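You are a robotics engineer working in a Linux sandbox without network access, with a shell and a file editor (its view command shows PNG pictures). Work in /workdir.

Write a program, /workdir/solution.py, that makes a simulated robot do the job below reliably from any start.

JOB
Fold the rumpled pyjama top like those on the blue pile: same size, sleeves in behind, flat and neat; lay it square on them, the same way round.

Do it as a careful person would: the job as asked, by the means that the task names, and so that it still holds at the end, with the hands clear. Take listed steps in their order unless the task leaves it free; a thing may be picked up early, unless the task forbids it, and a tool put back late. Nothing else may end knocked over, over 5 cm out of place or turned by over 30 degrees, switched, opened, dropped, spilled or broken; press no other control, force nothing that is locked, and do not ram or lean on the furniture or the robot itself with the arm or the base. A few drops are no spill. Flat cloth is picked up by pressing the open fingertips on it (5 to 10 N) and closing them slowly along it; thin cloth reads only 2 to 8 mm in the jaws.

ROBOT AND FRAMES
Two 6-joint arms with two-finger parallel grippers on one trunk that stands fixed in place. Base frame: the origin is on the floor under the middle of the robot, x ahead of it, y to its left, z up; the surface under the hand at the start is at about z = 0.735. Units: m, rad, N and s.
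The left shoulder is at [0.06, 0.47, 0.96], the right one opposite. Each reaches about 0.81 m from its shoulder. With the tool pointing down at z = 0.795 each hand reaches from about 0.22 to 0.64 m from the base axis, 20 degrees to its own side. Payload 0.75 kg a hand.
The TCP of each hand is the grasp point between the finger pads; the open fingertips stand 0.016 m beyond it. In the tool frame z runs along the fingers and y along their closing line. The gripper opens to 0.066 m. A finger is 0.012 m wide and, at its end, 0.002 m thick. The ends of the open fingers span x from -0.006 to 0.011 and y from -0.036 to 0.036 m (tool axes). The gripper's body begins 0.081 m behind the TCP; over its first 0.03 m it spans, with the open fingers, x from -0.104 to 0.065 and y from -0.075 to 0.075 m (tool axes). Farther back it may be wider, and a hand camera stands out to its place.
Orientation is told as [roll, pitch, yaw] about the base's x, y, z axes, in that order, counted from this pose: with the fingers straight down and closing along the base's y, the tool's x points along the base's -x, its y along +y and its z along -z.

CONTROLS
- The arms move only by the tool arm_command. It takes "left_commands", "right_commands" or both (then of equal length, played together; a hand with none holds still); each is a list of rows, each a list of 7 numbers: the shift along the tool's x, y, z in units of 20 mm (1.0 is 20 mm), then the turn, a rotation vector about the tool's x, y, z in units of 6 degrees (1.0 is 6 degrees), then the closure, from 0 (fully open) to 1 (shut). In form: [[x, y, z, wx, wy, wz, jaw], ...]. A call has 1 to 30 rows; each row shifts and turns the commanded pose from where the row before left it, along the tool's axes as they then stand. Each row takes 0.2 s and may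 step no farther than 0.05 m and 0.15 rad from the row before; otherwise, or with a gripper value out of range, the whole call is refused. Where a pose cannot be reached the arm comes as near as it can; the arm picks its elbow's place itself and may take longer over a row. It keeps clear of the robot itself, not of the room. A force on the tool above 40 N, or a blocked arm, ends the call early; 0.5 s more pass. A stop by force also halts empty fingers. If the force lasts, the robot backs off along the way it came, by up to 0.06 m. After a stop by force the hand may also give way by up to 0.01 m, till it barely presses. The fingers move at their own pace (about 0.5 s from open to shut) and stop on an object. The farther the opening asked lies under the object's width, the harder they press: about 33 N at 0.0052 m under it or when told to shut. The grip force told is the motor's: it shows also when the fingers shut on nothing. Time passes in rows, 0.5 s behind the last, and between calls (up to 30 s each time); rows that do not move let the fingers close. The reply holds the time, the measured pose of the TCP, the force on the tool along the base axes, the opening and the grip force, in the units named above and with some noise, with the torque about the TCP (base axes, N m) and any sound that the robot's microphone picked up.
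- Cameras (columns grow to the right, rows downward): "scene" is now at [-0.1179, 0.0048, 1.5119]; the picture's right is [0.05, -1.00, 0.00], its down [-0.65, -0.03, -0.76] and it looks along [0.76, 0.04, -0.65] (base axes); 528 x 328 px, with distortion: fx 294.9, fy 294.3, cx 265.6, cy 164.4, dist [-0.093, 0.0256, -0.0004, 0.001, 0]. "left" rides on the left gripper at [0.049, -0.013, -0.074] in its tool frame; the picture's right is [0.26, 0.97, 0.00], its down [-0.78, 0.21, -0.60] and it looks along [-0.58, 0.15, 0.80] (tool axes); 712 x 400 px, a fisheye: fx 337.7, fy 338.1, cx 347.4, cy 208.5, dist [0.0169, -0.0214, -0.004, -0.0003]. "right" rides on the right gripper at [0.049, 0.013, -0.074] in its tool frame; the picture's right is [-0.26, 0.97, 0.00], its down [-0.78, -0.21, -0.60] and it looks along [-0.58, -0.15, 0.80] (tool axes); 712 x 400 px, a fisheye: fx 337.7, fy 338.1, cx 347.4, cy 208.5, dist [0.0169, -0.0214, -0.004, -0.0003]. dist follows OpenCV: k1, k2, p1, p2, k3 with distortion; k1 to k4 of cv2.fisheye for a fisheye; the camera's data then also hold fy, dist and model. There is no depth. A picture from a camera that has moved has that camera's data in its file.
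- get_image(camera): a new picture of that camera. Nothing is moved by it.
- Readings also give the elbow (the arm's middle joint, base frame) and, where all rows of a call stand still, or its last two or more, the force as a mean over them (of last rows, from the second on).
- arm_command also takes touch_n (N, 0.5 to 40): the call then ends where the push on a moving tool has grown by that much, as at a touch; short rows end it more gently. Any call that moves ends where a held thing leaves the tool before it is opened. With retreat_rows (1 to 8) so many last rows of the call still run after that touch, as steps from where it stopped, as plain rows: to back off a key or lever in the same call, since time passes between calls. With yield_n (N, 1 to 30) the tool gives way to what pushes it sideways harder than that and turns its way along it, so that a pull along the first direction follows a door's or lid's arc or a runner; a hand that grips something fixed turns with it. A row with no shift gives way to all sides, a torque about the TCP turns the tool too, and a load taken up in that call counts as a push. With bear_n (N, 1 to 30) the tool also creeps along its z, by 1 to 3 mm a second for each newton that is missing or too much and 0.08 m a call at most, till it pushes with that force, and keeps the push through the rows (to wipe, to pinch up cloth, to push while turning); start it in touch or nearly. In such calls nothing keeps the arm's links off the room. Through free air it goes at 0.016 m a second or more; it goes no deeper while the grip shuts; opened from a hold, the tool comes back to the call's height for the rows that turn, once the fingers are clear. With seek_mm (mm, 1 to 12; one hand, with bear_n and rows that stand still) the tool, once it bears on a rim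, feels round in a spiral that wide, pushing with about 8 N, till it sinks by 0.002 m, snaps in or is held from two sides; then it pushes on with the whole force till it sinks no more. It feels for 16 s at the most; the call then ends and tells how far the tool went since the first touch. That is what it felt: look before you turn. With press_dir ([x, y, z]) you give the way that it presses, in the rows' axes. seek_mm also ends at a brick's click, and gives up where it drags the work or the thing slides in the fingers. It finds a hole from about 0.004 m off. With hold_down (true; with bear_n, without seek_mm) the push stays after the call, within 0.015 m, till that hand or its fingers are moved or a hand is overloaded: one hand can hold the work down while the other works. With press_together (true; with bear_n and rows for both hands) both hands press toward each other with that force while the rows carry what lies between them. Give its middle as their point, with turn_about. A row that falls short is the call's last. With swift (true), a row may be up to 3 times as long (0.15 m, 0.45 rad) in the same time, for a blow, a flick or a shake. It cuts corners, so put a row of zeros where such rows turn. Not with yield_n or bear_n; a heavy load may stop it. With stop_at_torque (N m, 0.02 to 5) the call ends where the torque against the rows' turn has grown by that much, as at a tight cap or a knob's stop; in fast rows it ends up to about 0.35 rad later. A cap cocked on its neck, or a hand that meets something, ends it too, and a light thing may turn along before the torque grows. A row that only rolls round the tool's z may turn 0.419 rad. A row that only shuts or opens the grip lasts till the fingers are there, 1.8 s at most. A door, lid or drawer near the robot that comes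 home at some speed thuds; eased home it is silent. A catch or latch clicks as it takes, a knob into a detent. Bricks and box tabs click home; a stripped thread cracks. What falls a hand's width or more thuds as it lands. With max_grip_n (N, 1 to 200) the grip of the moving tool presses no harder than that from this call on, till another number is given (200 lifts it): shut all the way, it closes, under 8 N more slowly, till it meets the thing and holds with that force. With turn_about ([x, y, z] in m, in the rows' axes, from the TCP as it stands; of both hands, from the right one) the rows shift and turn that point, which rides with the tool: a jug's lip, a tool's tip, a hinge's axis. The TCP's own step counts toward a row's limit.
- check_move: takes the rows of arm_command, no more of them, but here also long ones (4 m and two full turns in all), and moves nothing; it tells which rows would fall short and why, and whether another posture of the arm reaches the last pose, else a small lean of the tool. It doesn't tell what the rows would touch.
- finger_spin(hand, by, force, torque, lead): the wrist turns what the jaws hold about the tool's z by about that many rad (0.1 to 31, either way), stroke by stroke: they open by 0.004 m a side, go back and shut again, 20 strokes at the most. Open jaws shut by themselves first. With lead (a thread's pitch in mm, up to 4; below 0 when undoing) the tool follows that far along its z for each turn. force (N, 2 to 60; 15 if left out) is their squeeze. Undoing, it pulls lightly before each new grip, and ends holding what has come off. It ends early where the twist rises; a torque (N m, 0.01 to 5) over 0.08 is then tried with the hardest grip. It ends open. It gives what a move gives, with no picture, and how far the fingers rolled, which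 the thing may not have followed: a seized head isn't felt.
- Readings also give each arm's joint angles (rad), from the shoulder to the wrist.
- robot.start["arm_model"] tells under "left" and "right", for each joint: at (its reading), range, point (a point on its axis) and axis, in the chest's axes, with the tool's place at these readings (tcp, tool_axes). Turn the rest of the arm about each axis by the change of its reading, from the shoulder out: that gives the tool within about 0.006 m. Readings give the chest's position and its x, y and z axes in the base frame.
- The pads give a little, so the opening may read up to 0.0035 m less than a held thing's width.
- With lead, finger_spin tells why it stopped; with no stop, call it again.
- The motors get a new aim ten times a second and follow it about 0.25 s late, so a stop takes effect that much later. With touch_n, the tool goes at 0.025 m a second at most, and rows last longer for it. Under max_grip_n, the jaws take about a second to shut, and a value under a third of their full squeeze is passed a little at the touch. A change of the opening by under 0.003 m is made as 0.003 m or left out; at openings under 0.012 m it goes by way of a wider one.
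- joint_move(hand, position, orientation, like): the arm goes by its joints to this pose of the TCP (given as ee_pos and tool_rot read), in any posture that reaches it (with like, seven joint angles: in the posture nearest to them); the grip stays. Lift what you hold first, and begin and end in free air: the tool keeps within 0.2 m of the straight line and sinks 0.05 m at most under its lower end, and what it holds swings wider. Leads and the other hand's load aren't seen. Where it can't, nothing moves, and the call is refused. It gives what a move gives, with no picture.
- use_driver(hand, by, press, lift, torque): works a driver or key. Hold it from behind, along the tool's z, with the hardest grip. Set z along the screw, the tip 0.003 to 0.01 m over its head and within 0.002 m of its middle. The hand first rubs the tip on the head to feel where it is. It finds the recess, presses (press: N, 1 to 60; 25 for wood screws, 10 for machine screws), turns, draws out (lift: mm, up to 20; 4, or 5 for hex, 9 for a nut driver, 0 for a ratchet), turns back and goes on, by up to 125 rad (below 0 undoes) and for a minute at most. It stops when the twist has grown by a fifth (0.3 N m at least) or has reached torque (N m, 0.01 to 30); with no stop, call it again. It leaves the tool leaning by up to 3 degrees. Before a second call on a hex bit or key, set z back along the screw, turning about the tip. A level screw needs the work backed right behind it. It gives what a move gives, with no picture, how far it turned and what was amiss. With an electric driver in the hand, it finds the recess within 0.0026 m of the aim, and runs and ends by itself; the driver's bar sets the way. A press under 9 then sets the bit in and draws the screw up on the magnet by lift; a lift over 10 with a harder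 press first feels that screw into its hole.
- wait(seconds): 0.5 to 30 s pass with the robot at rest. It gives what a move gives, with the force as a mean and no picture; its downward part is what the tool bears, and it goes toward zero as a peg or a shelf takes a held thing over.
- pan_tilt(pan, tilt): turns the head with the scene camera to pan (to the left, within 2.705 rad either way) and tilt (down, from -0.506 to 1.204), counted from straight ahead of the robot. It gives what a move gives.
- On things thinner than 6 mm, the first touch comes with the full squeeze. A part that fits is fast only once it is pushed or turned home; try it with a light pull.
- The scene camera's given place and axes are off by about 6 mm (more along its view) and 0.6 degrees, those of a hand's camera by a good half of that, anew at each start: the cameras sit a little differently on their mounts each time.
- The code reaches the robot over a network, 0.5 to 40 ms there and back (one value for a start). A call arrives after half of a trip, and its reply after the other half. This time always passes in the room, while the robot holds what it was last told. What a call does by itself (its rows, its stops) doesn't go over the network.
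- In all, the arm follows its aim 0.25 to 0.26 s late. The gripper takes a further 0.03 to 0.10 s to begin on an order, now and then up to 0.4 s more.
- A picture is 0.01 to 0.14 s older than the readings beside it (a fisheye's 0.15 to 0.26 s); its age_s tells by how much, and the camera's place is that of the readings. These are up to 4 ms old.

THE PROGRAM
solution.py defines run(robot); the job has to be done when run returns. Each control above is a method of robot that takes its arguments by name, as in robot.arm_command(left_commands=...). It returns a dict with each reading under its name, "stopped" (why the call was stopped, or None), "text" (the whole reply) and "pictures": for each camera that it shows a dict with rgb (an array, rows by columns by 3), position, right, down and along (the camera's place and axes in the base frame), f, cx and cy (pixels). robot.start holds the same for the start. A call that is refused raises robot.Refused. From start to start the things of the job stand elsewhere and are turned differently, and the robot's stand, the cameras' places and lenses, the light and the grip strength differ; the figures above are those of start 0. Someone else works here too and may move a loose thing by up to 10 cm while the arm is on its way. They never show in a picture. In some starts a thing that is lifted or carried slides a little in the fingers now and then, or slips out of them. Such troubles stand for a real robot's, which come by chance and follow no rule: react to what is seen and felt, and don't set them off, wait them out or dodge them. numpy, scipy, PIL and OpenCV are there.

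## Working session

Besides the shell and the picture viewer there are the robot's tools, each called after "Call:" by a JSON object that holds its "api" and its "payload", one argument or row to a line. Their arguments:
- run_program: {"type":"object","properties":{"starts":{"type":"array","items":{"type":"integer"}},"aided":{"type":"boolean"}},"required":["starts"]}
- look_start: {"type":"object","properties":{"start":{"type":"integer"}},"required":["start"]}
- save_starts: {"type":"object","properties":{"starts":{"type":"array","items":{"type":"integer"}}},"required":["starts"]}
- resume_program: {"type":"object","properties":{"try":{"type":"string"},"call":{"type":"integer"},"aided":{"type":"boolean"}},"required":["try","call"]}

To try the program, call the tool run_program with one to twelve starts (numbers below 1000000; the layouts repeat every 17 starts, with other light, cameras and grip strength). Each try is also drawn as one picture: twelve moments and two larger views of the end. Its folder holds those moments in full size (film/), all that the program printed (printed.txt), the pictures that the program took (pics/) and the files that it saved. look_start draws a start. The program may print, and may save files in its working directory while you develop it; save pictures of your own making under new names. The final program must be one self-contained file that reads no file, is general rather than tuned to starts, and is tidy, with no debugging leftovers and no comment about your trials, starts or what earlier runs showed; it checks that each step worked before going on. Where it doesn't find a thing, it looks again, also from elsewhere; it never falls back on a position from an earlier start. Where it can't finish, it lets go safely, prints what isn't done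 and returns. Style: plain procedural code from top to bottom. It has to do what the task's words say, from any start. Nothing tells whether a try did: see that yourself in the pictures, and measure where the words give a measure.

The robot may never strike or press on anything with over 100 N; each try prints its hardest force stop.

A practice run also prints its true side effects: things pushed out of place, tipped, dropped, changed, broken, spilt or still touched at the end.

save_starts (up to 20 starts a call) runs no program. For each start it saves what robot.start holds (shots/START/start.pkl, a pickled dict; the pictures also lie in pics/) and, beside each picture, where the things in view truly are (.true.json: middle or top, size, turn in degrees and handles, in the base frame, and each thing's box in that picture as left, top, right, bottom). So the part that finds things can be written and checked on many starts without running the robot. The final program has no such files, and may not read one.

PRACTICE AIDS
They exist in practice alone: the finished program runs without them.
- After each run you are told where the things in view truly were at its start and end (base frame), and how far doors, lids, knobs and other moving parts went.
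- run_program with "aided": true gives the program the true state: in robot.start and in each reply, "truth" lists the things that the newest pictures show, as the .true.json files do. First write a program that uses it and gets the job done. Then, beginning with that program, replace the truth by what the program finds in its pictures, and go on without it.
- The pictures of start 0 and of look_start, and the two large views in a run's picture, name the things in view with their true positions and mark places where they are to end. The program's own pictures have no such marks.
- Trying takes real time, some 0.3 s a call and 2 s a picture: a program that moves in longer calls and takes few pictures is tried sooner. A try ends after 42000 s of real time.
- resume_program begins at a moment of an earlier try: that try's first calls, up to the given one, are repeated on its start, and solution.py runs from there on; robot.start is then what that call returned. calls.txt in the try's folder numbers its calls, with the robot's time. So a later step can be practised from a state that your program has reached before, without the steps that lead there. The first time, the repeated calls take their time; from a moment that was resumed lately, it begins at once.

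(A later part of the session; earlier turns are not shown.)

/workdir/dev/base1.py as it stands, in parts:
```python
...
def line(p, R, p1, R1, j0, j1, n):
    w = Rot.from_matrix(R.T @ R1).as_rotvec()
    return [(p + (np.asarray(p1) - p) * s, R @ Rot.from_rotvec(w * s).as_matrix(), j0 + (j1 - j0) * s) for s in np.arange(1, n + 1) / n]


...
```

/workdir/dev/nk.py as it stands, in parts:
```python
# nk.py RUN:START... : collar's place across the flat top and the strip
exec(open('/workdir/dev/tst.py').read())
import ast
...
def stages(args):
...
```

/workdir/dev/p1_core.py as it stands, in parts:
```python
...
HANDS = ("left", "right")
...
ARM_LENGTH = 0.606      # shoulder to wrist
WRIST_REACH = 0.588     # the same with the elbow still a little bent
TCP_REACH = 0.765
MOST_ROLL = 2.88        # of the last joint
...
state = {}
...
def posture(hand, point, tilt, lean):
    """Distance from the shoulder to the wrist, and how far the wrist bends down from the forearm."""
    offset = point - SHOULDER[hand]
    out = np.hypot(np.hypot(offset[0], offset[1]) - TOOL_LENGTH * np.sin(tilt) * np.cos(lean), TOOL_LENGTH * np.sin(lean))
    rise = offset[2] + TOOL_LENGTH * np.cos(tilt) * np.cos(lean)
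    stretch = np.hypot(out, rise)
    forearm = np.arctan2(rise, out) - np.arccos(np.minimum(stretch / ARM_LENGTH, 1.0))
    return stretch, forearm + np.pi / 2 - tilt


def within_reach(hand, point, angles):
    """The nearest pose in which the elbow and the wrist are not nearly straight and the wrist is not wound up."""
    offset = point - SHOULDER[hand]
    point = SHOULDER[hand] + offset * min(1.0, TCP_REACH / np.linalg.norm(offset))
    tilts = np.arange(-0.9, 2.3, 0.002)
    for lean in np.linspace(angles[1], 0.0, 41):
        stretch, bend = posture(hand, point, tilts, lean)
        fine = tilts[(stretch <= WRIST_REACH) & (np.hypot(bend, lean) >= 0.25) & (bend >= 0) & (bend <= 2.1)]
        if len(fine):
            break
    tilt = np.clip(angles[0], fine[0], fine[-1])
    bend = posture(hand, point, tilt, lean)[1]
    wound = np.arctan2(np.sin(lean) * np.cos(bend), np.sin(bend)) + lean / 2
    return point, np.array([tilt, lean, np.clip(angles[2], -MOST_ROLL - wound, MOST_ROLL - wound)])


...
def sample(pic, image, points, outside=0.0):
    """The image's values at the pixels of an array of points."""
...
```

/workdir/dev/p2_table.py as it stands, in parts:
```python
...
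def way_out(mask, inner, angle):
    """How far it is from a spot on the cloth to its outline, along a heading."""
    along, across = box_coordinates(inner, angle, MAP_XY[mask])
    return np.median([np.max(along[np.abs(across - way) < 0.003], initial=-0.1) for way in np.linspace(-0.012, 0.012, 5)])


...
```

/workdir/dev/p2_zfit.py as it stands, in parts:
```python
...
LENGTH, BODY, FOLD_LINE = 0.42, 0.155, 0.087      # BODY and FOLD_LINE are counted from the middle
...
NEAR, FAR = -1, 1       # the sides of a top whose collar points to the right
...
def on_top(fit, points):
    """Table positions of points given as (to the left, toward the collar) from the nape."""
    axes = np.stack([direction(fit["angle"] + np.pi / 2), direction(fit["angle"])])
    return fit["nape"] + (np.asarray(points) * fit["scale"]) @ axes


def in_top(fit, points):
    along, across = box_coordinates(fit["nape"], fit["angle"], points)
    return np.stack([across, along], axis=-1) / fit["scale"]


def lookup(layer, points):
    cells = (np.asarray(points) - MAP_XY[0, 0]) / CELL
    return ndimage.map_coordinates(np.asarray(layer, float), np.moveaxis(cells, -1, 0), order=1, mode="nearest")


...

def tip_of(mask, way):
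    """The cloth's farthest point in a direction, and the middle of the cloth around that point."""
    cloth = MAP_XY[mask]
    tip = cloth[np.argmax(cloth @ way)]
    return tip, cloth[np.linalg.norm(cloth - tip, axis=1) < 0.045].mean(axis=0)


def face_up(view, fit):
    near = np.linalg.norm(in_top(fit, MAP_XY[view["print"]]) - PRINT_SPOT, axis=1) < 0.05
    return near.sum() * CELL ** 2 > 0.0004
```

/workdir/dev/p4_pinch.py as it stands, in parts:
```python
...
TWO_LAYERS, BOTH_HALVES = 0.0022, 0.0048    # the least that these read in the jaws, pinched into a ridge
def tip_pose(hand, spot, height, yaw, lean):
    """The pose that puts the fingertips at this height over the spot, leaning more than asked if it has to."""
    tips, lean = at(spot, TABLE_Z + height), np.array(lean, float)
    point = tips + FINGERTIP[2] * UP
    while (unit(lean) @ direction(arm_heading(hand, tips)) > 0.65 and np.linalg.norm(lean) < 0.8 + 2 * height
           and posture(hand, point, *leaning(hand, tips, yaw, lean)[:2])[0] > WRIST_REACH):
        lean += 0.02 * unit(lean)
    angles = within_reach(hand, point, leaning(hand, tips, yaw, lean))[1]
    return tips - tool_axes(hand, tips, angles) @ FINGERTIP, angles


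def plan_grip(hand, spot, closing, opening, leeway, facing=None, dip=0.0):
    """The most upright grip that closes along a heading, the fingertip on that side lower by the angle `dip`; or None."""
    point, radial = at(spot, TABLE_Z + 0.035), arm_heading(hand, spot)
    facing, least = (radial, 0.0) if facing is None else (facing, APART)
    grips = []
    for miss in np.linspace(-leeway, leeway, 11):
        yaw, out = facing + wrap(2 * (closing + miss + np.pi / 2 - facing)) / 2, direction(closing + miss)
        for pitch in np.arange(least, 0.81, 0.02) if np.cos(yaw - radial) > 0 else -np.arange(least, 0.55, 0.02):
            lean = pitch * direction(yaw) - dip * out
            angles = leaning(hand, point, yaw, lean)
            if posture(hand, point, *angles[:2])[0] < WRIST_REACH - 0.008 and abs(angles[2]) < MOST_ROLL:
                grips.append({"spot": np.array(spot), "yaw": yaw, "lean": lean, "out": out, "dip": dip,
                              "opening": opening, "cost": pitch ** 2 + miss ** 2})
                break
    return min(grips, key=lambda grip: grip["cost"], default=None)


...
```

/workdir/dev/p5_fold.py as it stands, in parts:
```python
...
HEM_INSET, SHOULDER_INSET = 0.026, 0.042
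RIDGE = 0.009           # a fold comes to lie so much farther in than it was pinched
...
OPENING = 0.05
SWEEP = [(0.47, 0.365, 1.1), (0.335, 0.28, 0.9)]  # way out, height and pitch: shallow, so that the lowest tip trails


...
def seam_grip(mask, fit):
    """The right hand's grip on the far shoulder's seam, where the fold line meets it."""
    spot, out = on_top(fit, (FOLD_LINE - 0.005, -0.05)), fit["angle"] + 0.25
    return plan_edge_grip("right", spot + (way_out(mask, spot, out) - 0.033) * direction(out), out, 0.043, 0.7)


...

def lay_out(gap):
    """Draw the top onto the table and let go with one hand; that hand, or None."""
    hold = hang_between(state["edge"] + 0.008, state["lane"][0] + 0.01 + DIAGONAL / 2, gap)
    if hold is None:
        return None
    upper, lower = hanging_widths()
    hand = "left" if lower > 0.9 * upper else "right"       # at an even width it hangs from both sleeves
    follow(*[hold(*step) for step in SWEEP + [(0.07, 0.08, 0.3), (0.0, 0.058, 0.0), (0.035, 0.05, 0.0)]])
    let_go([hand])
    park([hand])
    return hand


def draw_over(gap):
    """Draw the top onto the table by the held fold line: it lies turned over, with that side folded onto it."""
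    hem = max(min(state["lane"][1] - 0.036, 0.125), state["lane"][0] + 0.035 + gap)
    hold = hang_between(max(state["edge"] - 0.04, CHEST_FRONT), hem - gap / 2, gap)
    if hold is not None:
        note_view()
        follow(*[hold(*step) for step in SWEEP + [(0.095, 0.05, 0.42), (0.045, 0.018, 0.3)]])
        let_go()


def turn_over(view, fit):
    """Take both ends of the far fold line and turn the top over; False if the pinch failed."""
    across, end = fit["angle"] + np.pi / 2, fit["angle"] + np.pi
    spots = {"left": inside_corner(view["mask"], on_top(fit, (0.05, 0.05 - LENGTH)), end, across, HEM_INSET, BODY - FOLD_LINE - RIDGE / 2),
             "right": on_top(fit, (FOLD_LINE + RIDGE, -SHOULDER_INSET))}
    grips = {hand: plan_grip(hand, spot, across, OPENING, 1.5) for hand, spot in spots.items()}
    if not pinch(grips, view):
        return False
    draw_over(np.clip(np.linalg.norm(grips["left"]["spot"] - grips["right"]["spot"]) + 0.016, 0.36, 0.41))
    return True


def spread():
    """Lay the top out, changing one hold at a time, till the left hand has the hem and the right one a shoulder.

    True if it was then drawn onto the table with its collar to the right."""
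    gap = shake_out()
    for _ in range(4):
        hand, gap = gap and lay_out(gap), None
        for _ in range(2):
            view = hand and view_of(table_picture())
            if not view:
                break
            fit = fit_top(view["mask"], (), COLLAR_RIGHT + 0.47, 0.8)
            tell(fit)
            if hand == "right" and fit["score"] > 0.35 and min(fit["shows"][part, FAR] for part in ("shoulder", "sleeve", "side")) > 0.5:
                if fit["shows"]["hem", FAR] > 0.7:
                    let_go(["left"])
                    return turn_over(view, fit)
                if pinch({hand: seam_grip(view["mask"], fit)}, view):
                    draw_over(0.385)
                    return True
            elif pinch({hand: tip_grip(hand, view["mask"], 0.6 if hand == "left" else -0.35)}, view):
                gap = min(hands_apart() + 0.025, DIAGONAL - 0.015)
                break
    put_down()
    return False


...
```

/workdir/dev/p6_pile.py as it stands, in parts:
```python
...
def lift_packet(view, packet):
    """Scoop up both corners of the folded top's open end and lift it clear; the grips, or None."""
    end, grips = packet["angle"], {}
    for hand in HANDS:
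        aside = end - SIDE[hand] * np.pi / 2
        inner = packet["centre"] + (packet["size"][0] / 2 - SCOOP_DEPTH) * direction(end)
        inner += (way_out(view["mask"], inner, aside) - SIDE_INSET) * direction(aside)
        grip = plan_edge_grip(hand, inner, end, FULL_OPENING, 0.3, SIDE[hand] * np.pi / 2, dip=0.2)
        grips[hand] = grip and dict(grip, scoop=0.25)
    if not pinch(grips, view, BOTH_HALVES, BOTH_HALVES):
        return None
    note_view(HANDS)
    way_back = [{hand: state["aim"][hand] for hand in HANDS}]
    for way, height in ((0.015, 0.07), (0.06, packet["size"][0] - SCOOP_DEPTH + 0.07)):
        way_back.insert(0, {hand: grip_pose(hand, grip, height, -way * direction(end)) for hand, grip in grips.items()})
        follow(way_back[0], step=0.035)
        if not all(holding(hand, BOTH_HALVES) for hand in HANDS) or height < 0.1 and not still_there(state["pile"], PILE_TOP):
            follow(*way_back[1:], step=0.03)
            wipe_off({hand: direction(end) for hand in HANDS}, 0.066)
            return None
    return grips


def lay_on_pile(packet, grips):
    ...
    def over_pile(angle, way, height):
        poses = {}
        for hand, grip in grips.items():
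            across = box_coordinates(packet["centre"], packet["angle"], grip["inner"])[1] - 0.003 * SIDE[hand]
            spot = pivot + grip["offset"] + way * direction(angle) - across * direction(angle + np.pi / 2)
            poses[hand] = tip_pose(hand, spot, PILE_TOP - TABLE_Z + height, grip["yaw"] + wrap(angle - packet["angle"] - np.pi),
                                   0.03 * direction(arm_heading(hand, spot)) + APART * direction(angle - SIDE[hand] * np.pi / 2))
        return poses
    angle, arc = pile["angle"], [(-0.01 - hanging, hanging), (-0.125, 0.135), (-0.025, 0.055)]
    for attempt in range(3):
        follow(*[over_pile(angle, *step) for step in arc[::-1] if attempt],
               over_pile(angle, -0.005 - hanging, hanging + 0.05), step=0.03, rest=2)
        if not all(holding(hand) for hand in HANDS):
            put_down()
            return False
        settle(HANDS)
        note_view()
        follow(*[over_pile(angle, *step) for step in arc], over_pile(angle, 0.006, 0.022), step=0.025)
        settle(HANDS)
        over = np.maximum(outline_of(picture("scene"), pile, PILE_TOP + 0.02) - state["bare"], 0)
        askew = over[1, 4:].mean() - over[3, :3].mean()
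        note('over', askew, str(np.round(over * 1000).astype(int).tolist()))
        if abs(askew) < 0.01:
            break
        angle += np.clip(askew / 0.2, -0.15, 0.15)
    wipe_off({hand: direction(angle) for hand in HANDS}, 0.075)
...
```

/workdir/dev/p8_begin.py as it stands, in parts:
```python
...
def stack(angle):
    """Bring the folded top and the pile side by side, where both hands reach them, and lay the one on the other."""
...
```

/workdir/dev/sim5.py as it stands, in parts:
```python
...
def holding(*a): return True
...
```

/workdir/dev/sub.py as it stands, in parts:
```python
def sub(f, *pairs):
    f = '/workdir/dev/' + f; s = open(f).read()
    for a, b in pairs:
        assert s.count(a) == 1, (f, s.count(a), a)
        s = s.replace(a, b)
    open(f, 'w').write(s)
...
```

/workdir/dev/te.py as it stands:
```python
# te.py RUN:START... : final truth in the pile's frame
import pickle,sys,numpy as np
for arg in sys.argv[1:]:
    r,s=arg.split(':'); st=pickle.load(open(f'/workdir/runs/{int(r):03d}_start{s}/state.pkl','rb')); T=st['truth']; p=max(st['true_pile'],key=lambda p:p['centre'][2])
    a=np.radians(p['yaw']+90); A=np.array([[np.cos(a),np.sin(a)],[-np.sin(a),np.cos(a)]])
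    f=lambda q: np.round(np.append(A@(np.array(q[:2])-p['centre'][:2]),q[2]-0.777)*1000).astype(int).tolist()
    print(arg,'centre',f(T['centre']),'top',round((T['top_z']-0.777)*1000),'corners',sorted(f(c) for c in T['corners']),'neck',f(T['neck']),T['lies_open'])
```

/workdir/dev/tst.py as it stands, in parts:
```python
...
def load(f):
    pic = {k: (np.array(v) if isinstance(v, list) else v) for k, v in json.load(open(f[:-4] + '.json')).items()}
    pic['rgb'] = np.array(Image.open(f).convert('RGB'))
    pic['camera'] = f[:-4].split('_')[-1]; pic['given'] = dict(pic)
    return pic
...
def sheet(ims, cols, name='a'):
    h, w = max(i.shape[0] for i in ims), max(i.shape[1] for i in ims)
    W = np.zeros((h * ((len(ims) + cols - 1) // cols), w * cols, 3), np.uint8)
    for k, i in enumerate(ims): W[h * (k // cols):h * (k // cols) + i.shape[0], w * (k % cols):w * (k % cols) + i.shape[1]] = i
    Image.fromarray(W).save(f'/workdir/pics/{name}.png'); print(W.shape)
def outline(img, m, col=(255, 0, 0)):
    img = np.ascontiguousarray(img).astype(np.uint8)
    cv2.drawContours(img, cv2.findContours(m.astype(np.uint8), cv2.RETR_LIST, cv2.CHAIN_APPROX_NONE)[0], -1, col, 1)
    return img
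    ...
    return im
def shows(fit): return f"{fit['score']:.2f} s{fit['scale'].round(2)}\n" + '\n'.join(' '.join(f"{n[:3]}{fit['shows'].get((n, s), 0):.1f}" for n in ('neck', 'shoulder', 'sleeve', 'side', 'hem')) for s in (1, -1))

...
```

View /workdir/pics/a.png

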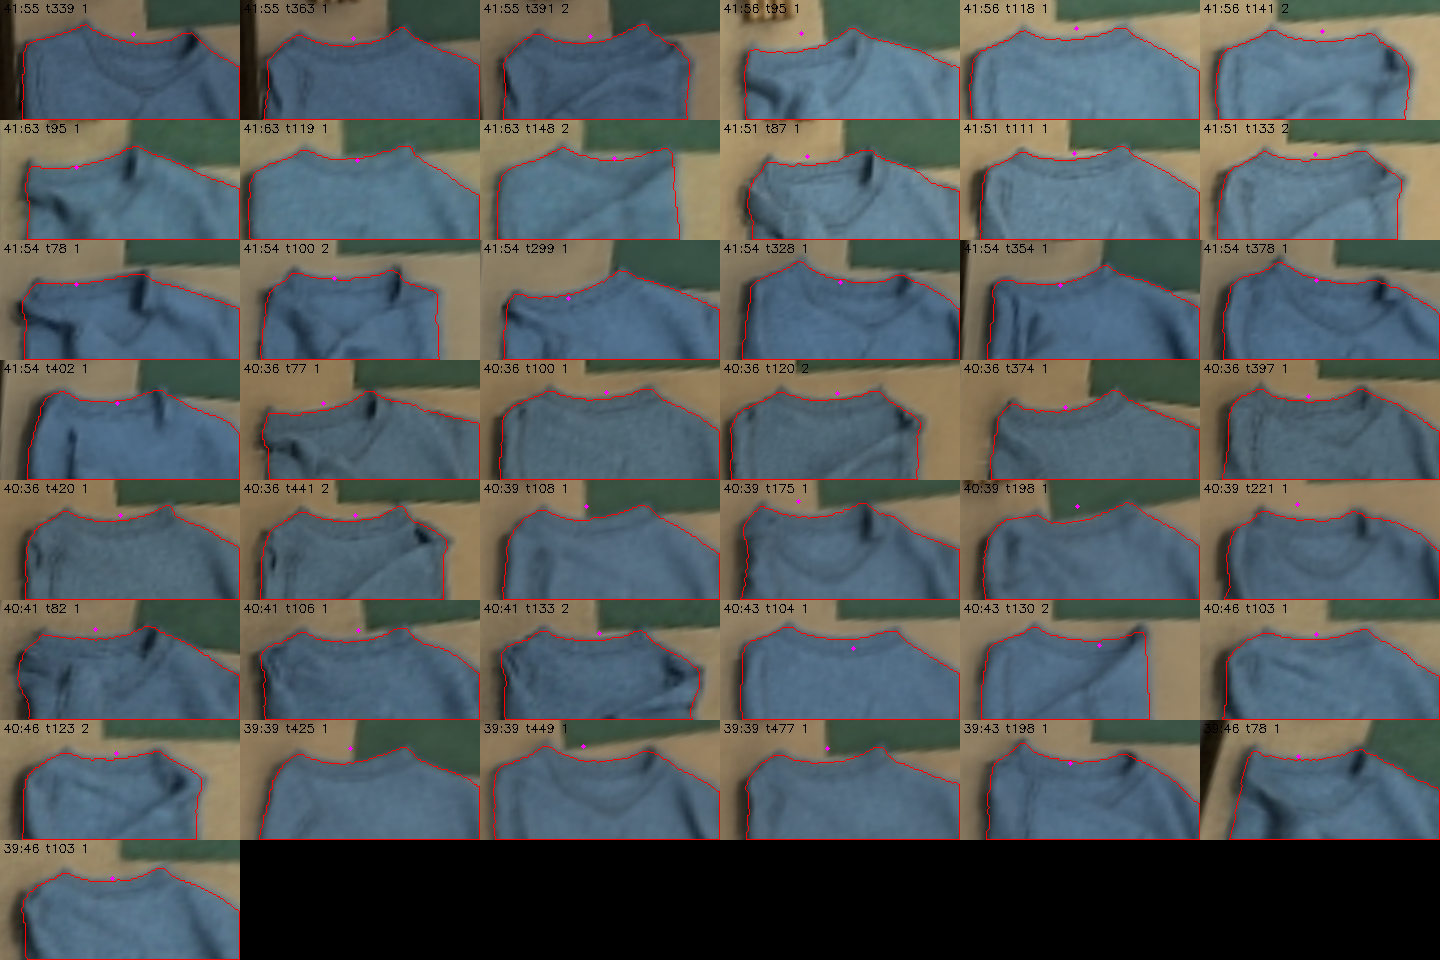

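```bash
cd /workdir/dev; cat > /tmp/prof3.py <<'EOF'
exec(open('/workdir/dev/tst.py').read())
data=pickle.load(open('/tmp/stages.pkl','rb')); ims=[]
def collar_middle(mask, fit):
    """How far to the left of the fitted nape the collar lies: its two tips stand out from that end's outline."""
    ways = np.arange(-0.045, 0.046, 0.001)
    def reach(across):
        points = np.stack(np.meshgrid(across, np.arange(-0.04, 0.04, 0.001), indexing="ij"), axis=-1)
        return 0.001 * lookup(mask, on_top(fit, points)).sum(axis=1)
    score = sum(np.clip(reach(ways + tip) - reach(ways + tip + beside), -0.01, 0.01)
                for tip in (-0.051, 0.051) for beside in (-0.02, -0.01, 0.01, 0.02))
    return ways[ndimage.gaussian_filter(score, 2).argmax()]
for name,v,fit,T,st in data:
    if fit['score']<0.5: continue
    state.update(st); c=collar_middle(v['mask'],fit); n=in_top(fit,T[4,:2])
    spot=on_top(fit,(c,-0.06)); W=[way_out(v['mask'],spot,fit['angle']+s*np.pi/2) for s in (-1,1)]
    print(name,len(fit['folded']),f"{fit['score']:.2f}",'true',round(n[0]*1000),'seen',round(c*1000),'err',round((c-n[0])*1000),'near/far',np.round(np.array(W)*1000))
    a,b=np.meshgrid(np.arange(-0.11,0.13,0.001),np.arange(0.04,-0.08,-0.001))
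    P=on_top(fit,np.dstack([a,b])); pts=np.dstack([P,np.full(a.shape,v['z'])])
    im=np.clip(sample(v['pic'],v['pic']['rgb'],pts),0,255).astype(np.uint8).copy()
    cv2.line(im,(int((c+0.11)*1000),20),(int((c+0.11)*1000),70),(255,255,0))
    cv2.circle(im,(int((n[0]+0.11)*1000),int((0.04-n[1])*1000)),2,(255,0,255),-1)
    cv2.putText(im,name+f' {len(fit["folded"])}',(3,12),0,0.4,(0,0,0)); ims.append(im)
sheet(ims,7)
EOF
python3 /tmp/prof3.py
```

```text
41:55 t315 1 0.60 true -20 seen -20 err 0 near/far [ 55. 217.]
41:55 t339 1 0.75 true 23 seen 26 err 3 near/far [116. 160.]
41:55 t363 1 0.92 true 4 seen 0 err -4 near/far [ 86. 195.]
41:55 t391 2 0.86 true 1 seen 0 err -1 near/far [86. 96.]
41:58 t96 1 0.69 true -18 seen -17 err 1 near/far [ 71. 233.]
41:58 t119 1 0.50 true 17 seen 10 err -7 near/far [ 97. 137.]
41:56 t95 1 0.72 true -28 seen -27 err 1 near/far [ 59. 244.]
41:56 t118 1 0.87 true 6 seen 3 err -3 near/far [104. 185.]
41:56 t141 2 0.82 true 13 seen 11 err -2 near/far [107.  87.]
41:63 t95 1 0.76 true -33 seen -25 err 8 near/far [ 58. 234.]
41:63 t119 1 0.84 true 8 seen 5 err -3 near/far [108. 172.]
41:63 t148 2 0.95 true 25 seen 23 err -2 near/far [115.  63.]
41:51 t87 1 0.71 true -23 seen -11 err 12 near/far [ 68. 216.]
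41:51 t111 1 0.94 true 5 seen 2 err -3 near/far [ 91. 171.]
41:51 t133 2 0.89 true 5 seen 4 err -1 near/far [97. 83.]
41:54 t78 1 0.76 true -34 seen -20 err 14 near/far [ 67. 235.]
41:54 t100 2 0.96 true -16 seen -7 err 9 near/far [79. 93.]
41:54 t299 1 0.72 true -21 seen -22 err -1 near/far [ 66. 218.]
41:54 t328 1 0.83 true 10 seen 20 err 10 near/far [109. 151.]
41:54 t354 1 0.73 true -10 seen -17 err -7 near/far [ 64. 189.]
41:54 t378 1 0.76 true 7 seen 19 err 12 near/far [107. 132.]
41:54 t402 1 0.76 true 8 seen 1 err -7 near/far [ 84. 153.]
40:36 t77 1 0.70 true -26 seen -29 err -3 near/far [ 52. 252.]
40:36 t100 1 0.86 true 17 seen 9 err -8 near/far [100. 170.]
40:36 t120 2 0.80 true 7 seen -2 err -9 near/far [99. 91.]
40:36 t374 1 0.76 true -5 seen -6 err -1 near/far [ 74. 212.]
40:36 t397 1 0.96 true -2 seen -1 err 1 near/far [ 83. 181.]
40:36 t420 1 0.92 true 11 seen 5 err -6 near/far [ 90. 182.]
40:36 t441 2 0.82 true 5 seen 0 err -5 near/far [90. 94.]
40:39 t85 1 0.64 true -12 seen -3 err 9 near/far [ 93. 182.]
40:39 t108 1 0.85 true -4 seen 1 err 5 near/far [ 89. 182.]
40:39 t130 2 0.69 true 0 seen 5 err 5 near/far [ 92. 102.]
40:39 t175 1 0.73 true -31 seen -18 err 13 near/far [ 66. 190.]
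40:39 t198 1 0.79 true 8 seen 11 err 3 near/far [ 98. 172.]
40:39 t221 1 0.75 true -12 seen 0 err 12 near/far [ 84. 173.]
40:39 t244 1 0.57 true 13 seen -1 err -14 near/far [ 85. 155.]
40:39 t268 1 0.69 true -16 seen 0 err 16 near/far [ 83. 157.]
40:39 t291 1 0.69 true 12 seen -7 err -19 near/far [ 81. 152.]
40:41 t82 1 0.74 true -15 seen -15 err 0 near/far [ 68. 185.]
40:41 t106 1 0.85 true 8 seen 2 err -6 near/far [ 86. 163.]
40:41 t133 2 0.75 true 10 seen 0 err -10 near/far [ 86. 104.]
40:43 t79 1 0.64 true -41 seen -45 err -4 near/far [ 39. 265.]
40:43 t104 1 0.85 true 23 seen 10 err -13 near/far [100. 168.]
40:43 t130 2 0.83 true 30 seen 16 err -14 near/far [103.  61.]
40:46 t79 1 0.64 true -4 seen 10 err 14 near/far [ 92. 177.]
40:46 t103 1 0.85 true 7 seen 3 err -4 near/far [ 85. 161.]
40:46 t123 2 1.00 true 6 seen -1 err -7 near/far [87. 89.]
39:39 t76 1 0.65 true -18 seen -13 err 5 near/far [ 76. 208.]
39:39 t101 1 0.67 true 24 seen 27 err 3 near/far [112. 123.]
39:39 t377 1 0.69 true -9 seen -5 err 4 near/far [ 84. 201.]
39:39 t401 1 0.68 true 11 seen 18 err 7 near/far [106. 172.]
39:39 t425 1 0.74 true 0 seen 2 err 2 near/far [ 89. 180.]
39:39 t449 1 0.85 true -6 seen 6 err 12 near/far [104. 180.]
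39:39 t477 1 0.82 true -3 seen -2 err 1 near/far [ 82. 162.]
39:43 t84 1 0.63 true -42 seen -37 err 5 near/far [ 49. 259.]
39:43 t173 1 0.63 true 0 seen -1 err -1 near/far [ 91. 186.]
39:43 t198 1 0.76 true 1 seen 3 err 2 near/far [ 84. 151.]
39:46 t78 1 0.70 true -11 seen -3 err 8 near/far [ 72. 183.]
39:46 t103 1 0.83 true 3 seen 2 err -1 near/far [ 88. 154.]
(1080, 1680, 3)
```

View /workdir/pics/a.png

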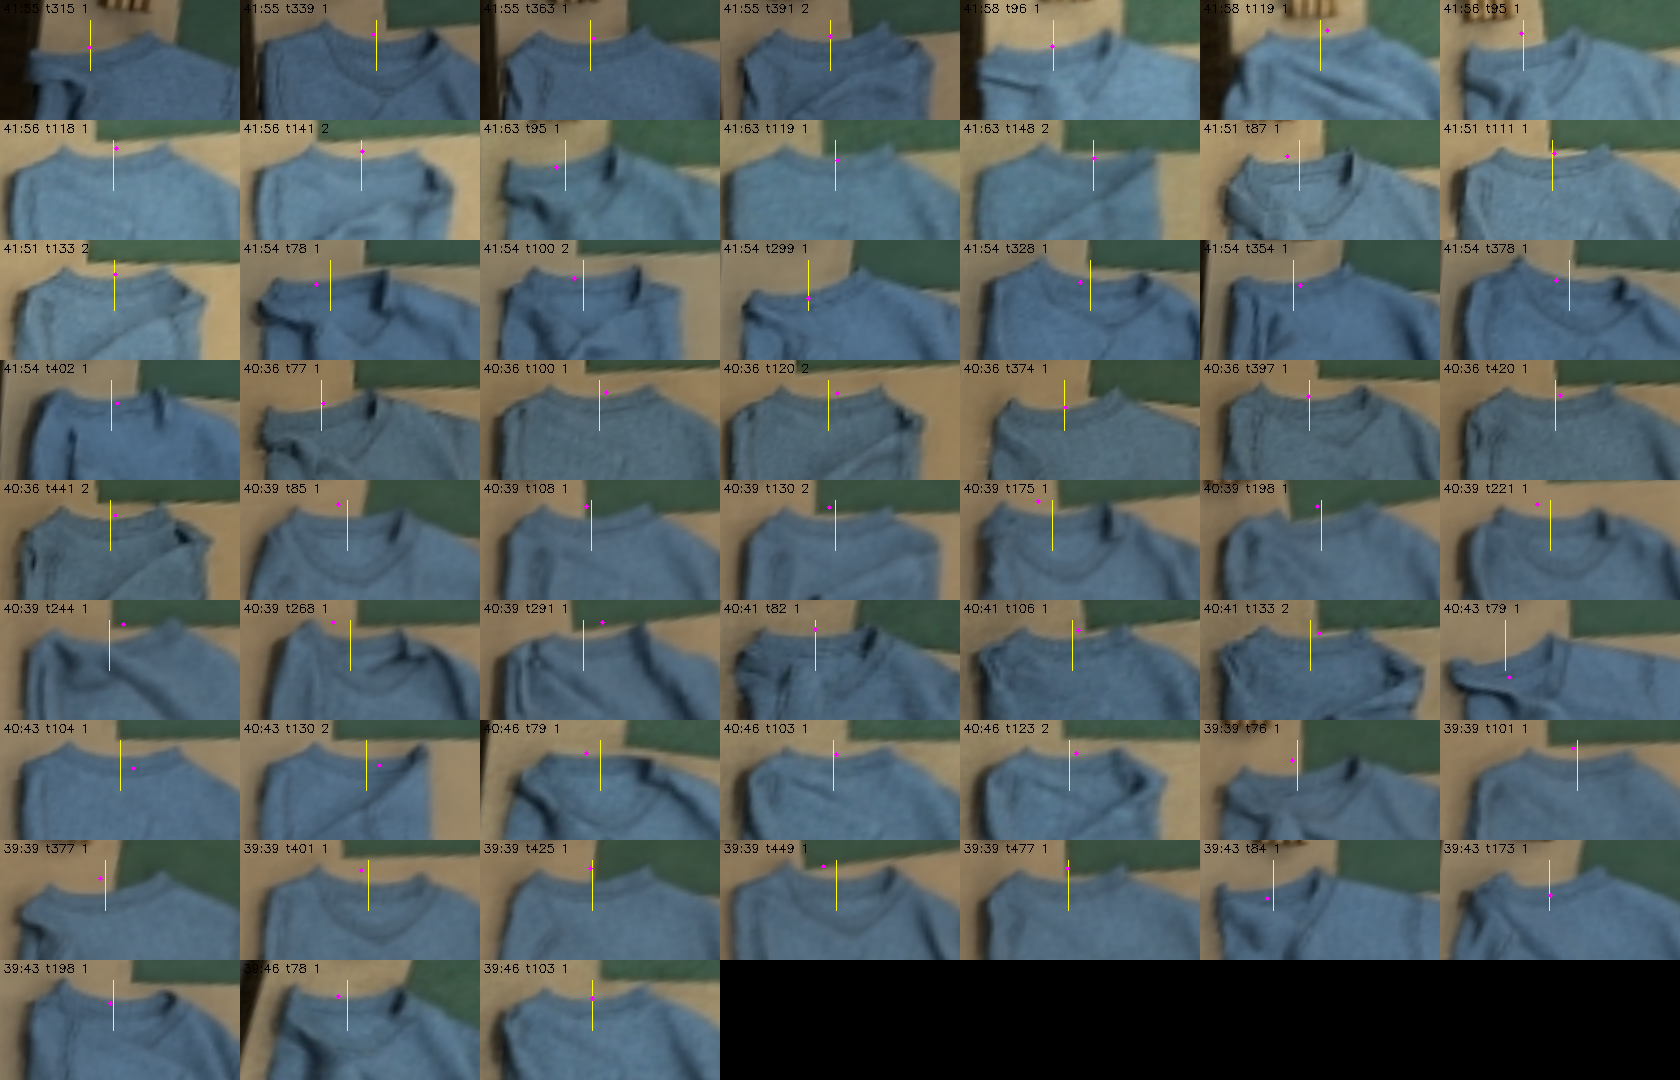

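```bash
cd /workdir/dev; cat > /tmp/e.py <<'EOF'
from sub import *
sub('p1_core.py',
('''WRIST_REACH = 0.588     # the same with the elbow still a little bent
''','''LEAST_BEND = 0.244      # half of what the elbow is kept bent
LEAST_RISE = 0.2        # of the upper arm
'''),
('''    """Distance from the shoulder to the wrist, and how far the wrist bends down from the forearm."""''',
 '''    """How much farther out the wrist could go, and how far it bends down from the forearm."""'''),
('''    stretch = np.hypot(out, rise)
    forearm = np.arctan2(rise, out) - np.arccos(np.minimum(stretch / ARM_LENGTH, 1.0))
    return stretch, forearm + np.pi / 2 - tilt
''','''    stretch, slope = np.hypot(out, rise), np.arctan2(rise, out)
    forearm = slope - np.arccos(np.minimum(stretch / ARM_LENGTH, 1.0))
    return ARM_LENGTH * np.cos(np.maximum(LEAST_BEND, LEAST_RISE - slope)) - stretch, forearm + np.pi / 2 - tilt
'''),
('''        stretch, bend = posture(hand, point, tilts, lean)
        fine = tilts[(stretch <= WRIST_REACH) &''','''        spare, bend = posture(hand, point, tilts, lean)
        fine = tilts[(spare >= 0) &'''))
sub('p4_pinch.py',
('[:2])[0] > WRIST_REACH):','[:2])[0] < 0):'),
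('[0] < WRIST_REACH - 0.008 and','[0] > 0.008 and'))
sub('p2_zfit.py',
('''def tip_of(mask, way):''','''def collar_middle(mask, fit):
    """How far to the left of the fitted nape the collar lies: its two tips stand out from the outline."""
    def reach(across):
        points = np.stack(np.meshgrid(across, np.arange(-0.04, 0.04, 0.001), indexing="ij"), axis=-1)
        return 0.001 * lookup(mask, on_top(fit, points)).sum(axis=1)
    ways = np.arange(-0.045, 0.046, 0.001)
    score = sum(np.clip(reach(ways + tip) - reach(ways + tip + beside), -0.01, 0.01)
                for tip in (-0.051, 0.051) for beside in (-0.02, -0.01, 0.01, 0.02))
    return ways[ndimage.gaussian_filter(score, 2).argmax()]


def beside_collar(mask, fit):
    """How far the cloth reaches from the middle of the collar to the near side and to the far side."""
    spot = on_top(fit, (collar_middle(mask, fit), -0.06))
    return [way_out(mask, spot, fit["angle"] + side * np.pi / 2) for side in (NEAR, FAR)]


def tip_of(mask, way):'''),
('CELL ** 2 > 0.0004','CELL ** 2 > 0.0001'))
sub('p5_fold.py',
('''SWEEP = [(0.47, 0.365, 1.1), (0.335, 0.28, 0.9)]  # way out, height and pitch: shallow, so that the lowest tip trails
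''',''),
('(FOLD_LINE - 0.005, -0.05)','(FOLD_LINE + 0.013, -0.058)'),
('''def lay_out(gap):''','''def sweep(hanging):
    """Way out, height and pitch of a shallow approach, in which the lowest tip of what hangs comes to trail."""
    return [(0.47, hanging + 0.015, 1.1), (0.335, hanging - 0.07, 0.9)]


def lay_out(gap):'''),
('SWEEP + [(0.07, 0.08, 0.3)','sweep(0.35) + [(0.07, 0.08, 0.3)'),
('def draw_over(gap):','def draw_over(gap, hanging):'),
('SWEEP + [(0.095,','sweep(hanging) + [(0.095,'),
('on_top(fit, (FOLD_LINE + RIDGE, -SHOULDER_INSET))','on_top(fit, (0.6 * collar_middle(view["mask"], fit) + FOLD_LINE + RIDGE, -SHOULDER_INSET))'),
('+ 0.016, 0.36, 0.41))','+ 0.016, 0.36, 0.41), 0.315)'),
('draw_over(0.385)','draw_over(0.378, 0.355)'))
sub('p6_pile.py',
('[(-0.01 - hanging, hanging),','[(-0.015 - hanging, hanging),'),
('over_pile(angle, -0.005 - hanging, hanging + 0.05)','over_pile(angle, -0.01 - hanging, hanging + 0.05)'),
('over_pile(angle, 0.006, 0.022)','over_pile(angle, -0.001, 0.022)'),
('''if not all(holding(hand, BOTH_HALVES) for hand in HANDS) or''','''if not all(holding(hand, BOTH_HALVES - 0.0006) for hand in HANDS) or'''))
EOF
PYTHONPATH=. python3 /tmp/e.py; cat sim5.py; cat /tmp/c.py; grep -n WRIST_REACH *.py | head
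```

```text
exec(open('/workdir/dev/tst.py').read()); exec(open('/workdir/dev/fake.py').read())
exec(open('/workdir/dev/xv.py').read())
def note_view(*a): pass
def note(*a):
    if VERB: print('   ', *a)
def find_again(pic, view, spot, expected=(0.0, 0.0), span=35): return np.array(expected)
def add_sighting(*a): pass
def poly(fit, folded):
    im = np.zeros(MAP_XY.shape[:2], np.uint8)
    cv2.fillPoly(im, [cellxy(on_top(fit, [(s * a, b) for s in (1, -1) for (a, b), _ in half_shape(s, folded)[::s]]))], 1); return (im > 0) & (MAP_XY[..., 0] > state['edge'])
def mk(nape, angle, hem=1, folded=()):
    fit = dict(nape=np.array(nape), angle=np.radians(angle), scale=np.ones(2), folded=folded, shows={('hem', 1): hem, ('hem', -1): hem})
    return dict(mask=poly(fit, folded), pic={}, z=0.738), fit
def holding(*a): return True
_pg = plan_grip
def plan_grip(*a, **k):
    g = _pg(*a, **k)
    if VERB: print('   grip', a[0], a[1], 'r', np.linalg.norm(a[1]-SHOULDER[a[0]][:2]).round(3), None if g is None else (round(np.degrees(g['yaw'])), g['lean'], round(np.degrees(heading(g['out'])))), 'closing', round(np.degrees(a[2])))
    return g
VERB = len(sys.argv) > 1
def tell(f): note(shows(f).replace('\n',' | '), np.degrees(f['angle']))
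def second_look(v): return v
def cloth_map(v, z): return v['mask'], None
for edge, lane in ((0.25, (-0.268, 0.26)), (0.30, (-0.22, 0.3))):
    R = Fake(); begin(R); state.update(edge=edge, lane=lane); park(); R.trace = []
    y = lane[0] + 0.0; x = max(edge - 0.04, 0.25) + 0.125
    for ang in (-84, -95):
        v, f = mk((x, y), ang, folded=(NEAR,)); print(turn_over(v, f)); R.report('turn'); park(); R.trace = []
        print(fold_side(v, f)); R.report('side'); park(); R.trace = []
        v, f = mk((x + 0.02, y), ang, folded=(NEAR, FAR)); print(fold_hem_over(v, f)); R.report('hem'); park(); R.trace = []
exec(open('/workdir/dev/tst.py').read())
from scipy.spatial import cKDTree
def body(hand, pose):
    p, a = pose; R = tool_axes(hand, p, a)
    g = np.array([[x,y,z] for x in np.linspace(-0.115,0.07,14) for y in np.linspace(-0.075,0.075,12) for z in np.linspace(-0.081,-0.17,7)]+[[0,0,z] for z in np.linspace(-0.08,0.016,10)])
    return g @ R.T + p
for cx in (0.395, 0.445):
  for lr, ll in (((0.2,0.6),(0,-0.6)), ((0.3,0.65),(-0.1,-0.65)), ((0.35,0.6),(0.0,-0.7)), ((0.35,0.65),(-0.15,-0.7))):
    c = np.array([cx, 0.11]); pr = tip_pose('right', c+[-0.07,0], 0.05, -np.pi/2, lr); B = body('right', pr); T = cKDTree(B); out=[]
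    for ac in (-0.06, 0, 0.06):
        d=[]
        for sh in np.linspace(0.4,1,5):
            pl = tip_pose('left', c+[-0.07+0.18*sh, ac*sh], 0.05, np.pi/2, ll); L = body('left', pl); d.append(T.query(L)[0].min())
        out.append(min(d))
    print(cx, lr, ll, np.round(out,3), 'low', B[:,2].min()-0.735, L[:-10,2].min()-0.735, 'minx', B[:,0].min(), pr[1], pl[1], tool_axes('left',*pl)[:,2])
```

```bash
cd /workdir/dev; grep -n "pile {\|fine {" ../runs/041_start51/log.txt | tail -8 | cut -c1-220;  grep -n "pile {\|fine {" ../runs/041_start56/log.txt | tail -4 | cut -c1-220; grep -n "pile {\|fine {" ../runs/041_start63/log.txt | tail -4 | cut -c1-220; grep -n "pile {\|fine {" ../runs/041_start55/log.txt | tail -4 | cut -c1-220; python3 te.py 41:51 41:56 41:63 41:55; awk '$1>=391 && $1<=425' ../runs/041_start55/log.txt | cut -c1-330
```

```text
164: 170.2  1784 pile {'score': np.float32(1.1458334), 'centre': array([0.372, 0.316]), 'angle': np.float64(-0.0037160329414347437)}
165: 170.2  1784 fine {'score': np.float32(1.1458334), 'centre': array([0.384, 0.323]), 'angle': np.float64(-0.05120745918853253), 'size': array([0.207, 0.166])}
175: 181.6  1799 pile {'score': np.float32(1.1272297), 'centre': array([0.392, 0.1  ]), 'angle': np.float64(0.0)}
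176: 181.6  1799 fine {'score': np.float32(1.1272297), 'centre': array([0.405, 0.104]), 'angle': np.float64(0.05663729287335621), 'size': array([0.206, 0.173])}
212: 218.4  2209 pile {'score': np.float32(0.7709422), 'centre': array([0.368, 0.1  ]), 'angle': np.float64(0.1351771092131009)}
213: 218.4  2209 pile {'score': np.float32(0.76350355), 'centre': array([0.364, 0.1  ]), 'angle': np.float64(0.08726646259971638)}
222: 229.9  2360 pile {'score': np.float32(0.7408359), 'centre': array([0.352, 0.316]), 'angle': np.float64(-0.12974727552827758)}
223: 229.9  2360 pile {'score': np.float32(0.7387157), 'centre': array([0.348, 0.316]), 'angle': np.float64(-0.08726646259971638)}
215: 228.8  2244 pile {'score': np.float32(1.3246264), 'centre': array([0.376, 0.096]), 'angle': np.float64(0.04623792943687821)}
216: 228.8  2244 fine {'score': np.float32(1.3246264), 'centre': array([0.388, 0.101]), 'angle': np.float64(-0.06575894716684849), 'size': array([0.203, 0.186])}
225: 240.2  2386 pile {'score': np.float32(1.3167641), 'centre': array([0.468, 0.264]), 'angle': np.float64(0.4284430012773428)}
226: 240.2  2386 fine {'score': np.float32(1.3167641), 'centre': array([0.481, 0.272]), 'angle': np.float64(0.3829049149109805), 'size': array([0.209, 0.188])}
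219: 235.2  2322 pile {'score': np.float32(1.0443742), 'centre': array([0.392, 0.1  ]), 'angle': np.float64(0.16375935544781361)}
220: 235.2  2322 fine {'score': np.float32(1.0443742), 'centre': array([0.385, 0.106]), 'angle': np.float64(0.07366891108671433), 'size': array([0.197, 0.174])}
229: 247.1  2494 pile {'score': np.float32(1.096353), 'centre': array([0.476, 0.3  ]), 'angle': np.float64(-0.7964538884029477)}
230: 247.1  2494 fine {'score': np.float32(1.096353), 'centre': array([0.482, 0.308]), 'angle': np.float64(-0.6675815880646334), 'size': array([0.202, 0.187])}
433: 489.0  4405 pile {'score': np.float32(1.2091604), 'centre': array([0.428, 0.096]), 'angle': np.float64(0.20479748210451243)}
434: 489.0  4405 fine {'score': np.float32(1.2091604), 'centre': array([0.44, 0.1 ]), 'angle': np.float64(0.1566412965151719), 'size': array([0.201, 0.183])}
443: 501.1  4525 pile {'score': np.float32(1.1327037), 'centre': array([0.444, 0.388]), 'angle': np.float64(-0.4467105931956121)}
444: 501.1  4525 fine {'score': np.float32(1.1327037), 'centre': array([0.456, 0.392]), 'angle': np.float64(-0.4363097473092111), 'size': array([0.202, 0.178])}
41:51 centre [-40, 9, 15] top 50 corners [[-128, -79, 16], [-110, 103, 0], [55, 109, 9], [60, -87, 7]] neck [64, 12, 10] 0.25
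41:56 centre [-15, 5, 14] top 51 corners [[-99, 89, 13], [-86, -95, 16], [75, -90, 13], [96, 79, 16]] neck [84, 4, 12] 0.26
41:63 centre [-15, 10, 16] top 49 corners [[-96, -84, 24], [-86, 98, 13], [78, 91, 15], [87, -83, 7]] neck [42, -23, 36] 0.23
41:55 centre [-19, -3, 14] top 40 corners [[-111, 82, 18], [-95, -101, 21], [72, 102, 7], [84, -76, 32]] neck [80, 2, 7] 0.25
 391.2  3758   #242 19  l[0.243 0.498 1.036] e[ 3. -2.  6.] F[ 3.  0. -6.] w65.1 q4=-0.0 r[ 0.24  -0.499  1.031] e[-0.  1.  1.] F[ 4.  0. -8.] w66.0 q4=0.0
 391.2  3758   #243 pic ['265_scene'] [[0.353, 0.193, 0.745], [0.388, 0.173, 0.75], [0.37, -0.151, 0.752], [0.457, -0.13, 0.743]] [0.407, -0.224, 0.737] 0.49 pile (0.461, 0.38, 0.766, -14.0) (0.471, 0.38, 0.745, -17.0)
 391.2  3759 pile {'score': np.float32(1.2872901), 'centre': array([0.448, 0.38 ]), 'angle': np.float64(-0.32202438407687506)}
 391.2  3759 fine {'score': np.float32(1.2872901), 'centre': array([0.459, 0.388]), 'angle': np.float64(-0.2678294083682866), 'size': array([0.21 , 0.169])}
 391.2  3759 fit 0.86 [ 0.407 -0.22 ] -86 [1.001 1.007] hem-1:1.0 hem1:0.9 nec-1:1.0 nec1:1.0 sho-1:1.0 sho1:1.0 sid-1:1.0 sid1:1.0 lane [-0.22   0.266] mount [ 0.002 -0.001  0.007 -0.     0.001 -0.004]
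 391.2  3759 widths [0.182 0.175 0.173 0.169 0.16 ]
 396.7  3762   #244 21  l[0.428 0.195 0.789] e[-3.  2. -7.] F[ 4. -2.  4.] w49.2 q4=0.1 r[0.299 0.171 0.782] e[ -1.  -6. -11.] F[ -6. -22.   6.] w48.9 q4=-0.5
 396.7  3763   #245 pic ['267_left'] [[0.353, 0.193, 0.745], [0.388, 0.173, 0.75], [0.37, -0.151, 0.752], [0.457, -0.13, 0.743]] [0.407, -0.224, 0.737] 0.49
 396.7  3763 < find_again (<pic>, {pic:<pic>, mask:<(380, 581)>, print:<(380, 581)>, hidden:<(380, 581)>, z:0.738}, [0.429 0.191]) -> [-0.003 -0.003]
 396.7  3763   #246 pic ['268_right'] [[0.353, 0.193, 0.745], [0.388, 0.173, 0.75], [0.37, -0.151, 0.752], [0.457, -0.13, 0.743]] [0.407, -0.224, 0.737] 0.49
 396.7  3763 < find_again (<pic>, {pic:<pic>, mask:<(380, 581)>, print:<(380, 581)>, hidden:<(380, 581)>, z:0.738}, [0.306 0.183]) -> [-0.008  0.031]
 398.4  3768   #247 5  l[0.426 0.193 0.753] e[-0.  1.  0.] F[-3.  2.  6.] w49.2 q4=0.1 r[0.292 0.21  0.762] e[ 2.  6. 13.] F[ -4. -23.  10.] w48.9 q4=-0.6
 399.3  3777   #248 11  l[0.426 0.192 0.753] e[0. 0. 3.] F[ 2. -1. 17.] w49.8 q4=0.1 r[0.292 0.211 0.762] e[ 2.  8. 15.] F[-2. -6.  6.] w48.9 q4=-0.6 !! right hand out of reach, approached as far as the arm can: row 2 (row 2: joint 2 at its end (1 is at the shoulder); short by 0.0 m and 0.0 rad)
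 400.6  3793   #249 1  l[0.427 0.19  0.753] e[ 0. -3. -0.] F[ 2. -1. 11.] w3.9 q4=0.1 r[0.295 0.212 0.764] e[3. 1. 2.] F[ 1. -2.  6.] w2.1 q4=-0.6
 401.8  3808   #250 1  r[0.293 0.212 0.765] e[1. 1. 0.] F[ -2. -11.  -3.] w15.0 q4=-0.6
 403.1  3824   #251 4  r[0.291 0.209 0.762] e[ 0.  5. 12.] F[ -6. -26.  18.] w49.8 q4=-0.7
 410.6  3914   #252 11  r[0.297 0.211 0.762] e[ 6.  7. 15.] F[2. 7. 8.] w4.8 q4=-0.7 !! right hand out of reach, approached as far as the arm can: row 11 (row 11: joint 2 at its end (1 is at the shoulder); short by 0.0 m and 0.0 rad)
 411.4  3922   #253 1  r[0.297 0.211 0.762] e[0. 0. 0.] F[2. 7. 8.] w4.8 q4=-0.7
 411.4  3922 < pinch ({left:{spot:[0.424 0.188], yaw:0.077, lean:[ 0.008 -0.1  ], out:[-0.077  0.997], dip:0.100, opening:0.050, cost:0.000, inner:[0.431 0.166], offset:[- -> True
 415.1  3961   #254 16  l[0.438 0.103 0.884] e[ 4.  7. -7.] F[-8. 14.  1.] w3.6 q4=0.0 r[0.317 0.125 0.874] e[ -6.   0. -15.] F[ 6. 17. -4.] w4.5 q4=-0.1
 415.1  3962   #255 pic ['278_scene'] [[0.356, 0.12, 0.855], [0.391, 0.067, 0.874], [0.367, 0.012, 0.753], [0.456, 0.021, 0.742]] [0.394, -0.067, 0.737] 0.3 pile (0.461, 0.38, 0.766, -14.0) (0.471, 0.38, 0.745, -17.0)
 415.1  3962 < find_again (<pic>, {pic:<pic>, mask:<(380, 581)>, print:<(380, 581)>, hidden:<(380, 581)>, z:0.738}, [ 0.406 -0.2  ], [-0.011  0.145], 70) -> [-0.015  0.158]
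 415.1  3962 drawn [-0.015  0.158] {'left': array([0.446, 0.022]), 'right': array([0.332, 0.004])}
 417.6  3986   #256 9  l[0.437 0.007 0.787] e[ -8. -15.   9.] F[  9. -14.   3.] w3.6 q4=0.0 r[0.305 0.006 0.783] e[-26.  12.   6.] F[-5. 18.  4.] w4.5 q4=0.0
 418.6  3997   #257 1  l[0.441 0.011 0.784] e[ -5. -10.   7.] F[-6.  7. -2.] w3.6 q4=0.0 r[0.308 0.011 0.779] e[-23.  17.   3.] F[ 5. 13. -0.] w4.5 q4=-0.0 !! stopped in row 1 (left hand): the force on the tool passed its limit at 40 N (the readings are from after the stop) (hand on the other arm); the commanded pose is now the 
 418.6  3997   #258 pic ['281_scene'] [[0.328, -0.012, 0.749], [0.396, -0.023, 0.767], [0.366, 0.011, 0.75], [0.457, 0.021, 0.742]] [0.394, -0.067, 0.737] 0.29 pile (0.461, 0.38, 0.766, -14.0) (0.471, 0.38, 0.745, -17.0)
 418.6  3997 lack 0.01053963418267446
 419.8  4010   #259 3  l[0.448 0.004 0.787] e[ 1. -7.  9.] F[-3.  4.  3.] w3.6 q4=0.0 r[ 0.32  -0.008  0.787] e[-12.   8.  11.] F[3. 5. 4.] w4.2 q4=-0.0
 419.8  4010   #260 pic ['283_scene'] [[0.333, -0.021, 0.744], [0.405, -0.031, 0.767], [0.366, 0.01, 0.75], [0.457, 0.02, 0.741]] [0.395, -0.067, 0.737] 0.28 pile (0.461, 0.38, 0.766, -14.0) (0.471, 0.38, 0.745, -17.0)
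 419.8  4011   #261 pic ['284_left'] [[0.333, -0.021, 0.744], [0.405, -0.031, 0.767], [0.366, 0.01, 0.75], [0.457, 0.02, 0.741]] [0.395, -0.067, 0.737] 0.28
 419.8  4011   #262 pic ['285_right'] [[0.333, -0.021, 0.743], [0.405, -0.031, 0.767], [0.367, 0.009, 0.75], [0.457, 0.02, 0.741]] [0.395, -0.067, 0.737] 0.27
 421.8  4028   #263 7  l[ 0.453 -0.058  0.805] e[ 1. -3. 11.] F[-14.  20.   2.] w49.8 q4=0.0 r[ 0.302 -0.074  0.799] e[-2.  3.  6.] F[ 7. 13. -6.] w49.8 q4=0.0
 422.9  4032   #264 3  l[ 0.453 -0.059  0.886] e[ 1. -5. 12.] F[ 16. -21.  -1.] w49.8 q4=-0.0 r[ 0.303 -0.075  0.879] e[-1.  1.  6.] F[-1. -2. -8.] w49.8 q4=0.0
 422.9  4032 < fold_hem_over ({pic:<pic>, mask:<(380, 581)>, print:<(380, 581)>, hidden:<(380, 581)>, z:0.738}, {nape:[ 0.407 -0.22 ], angle:-1.494, scale:[1.001 1.007], score:0.8 -> True
```

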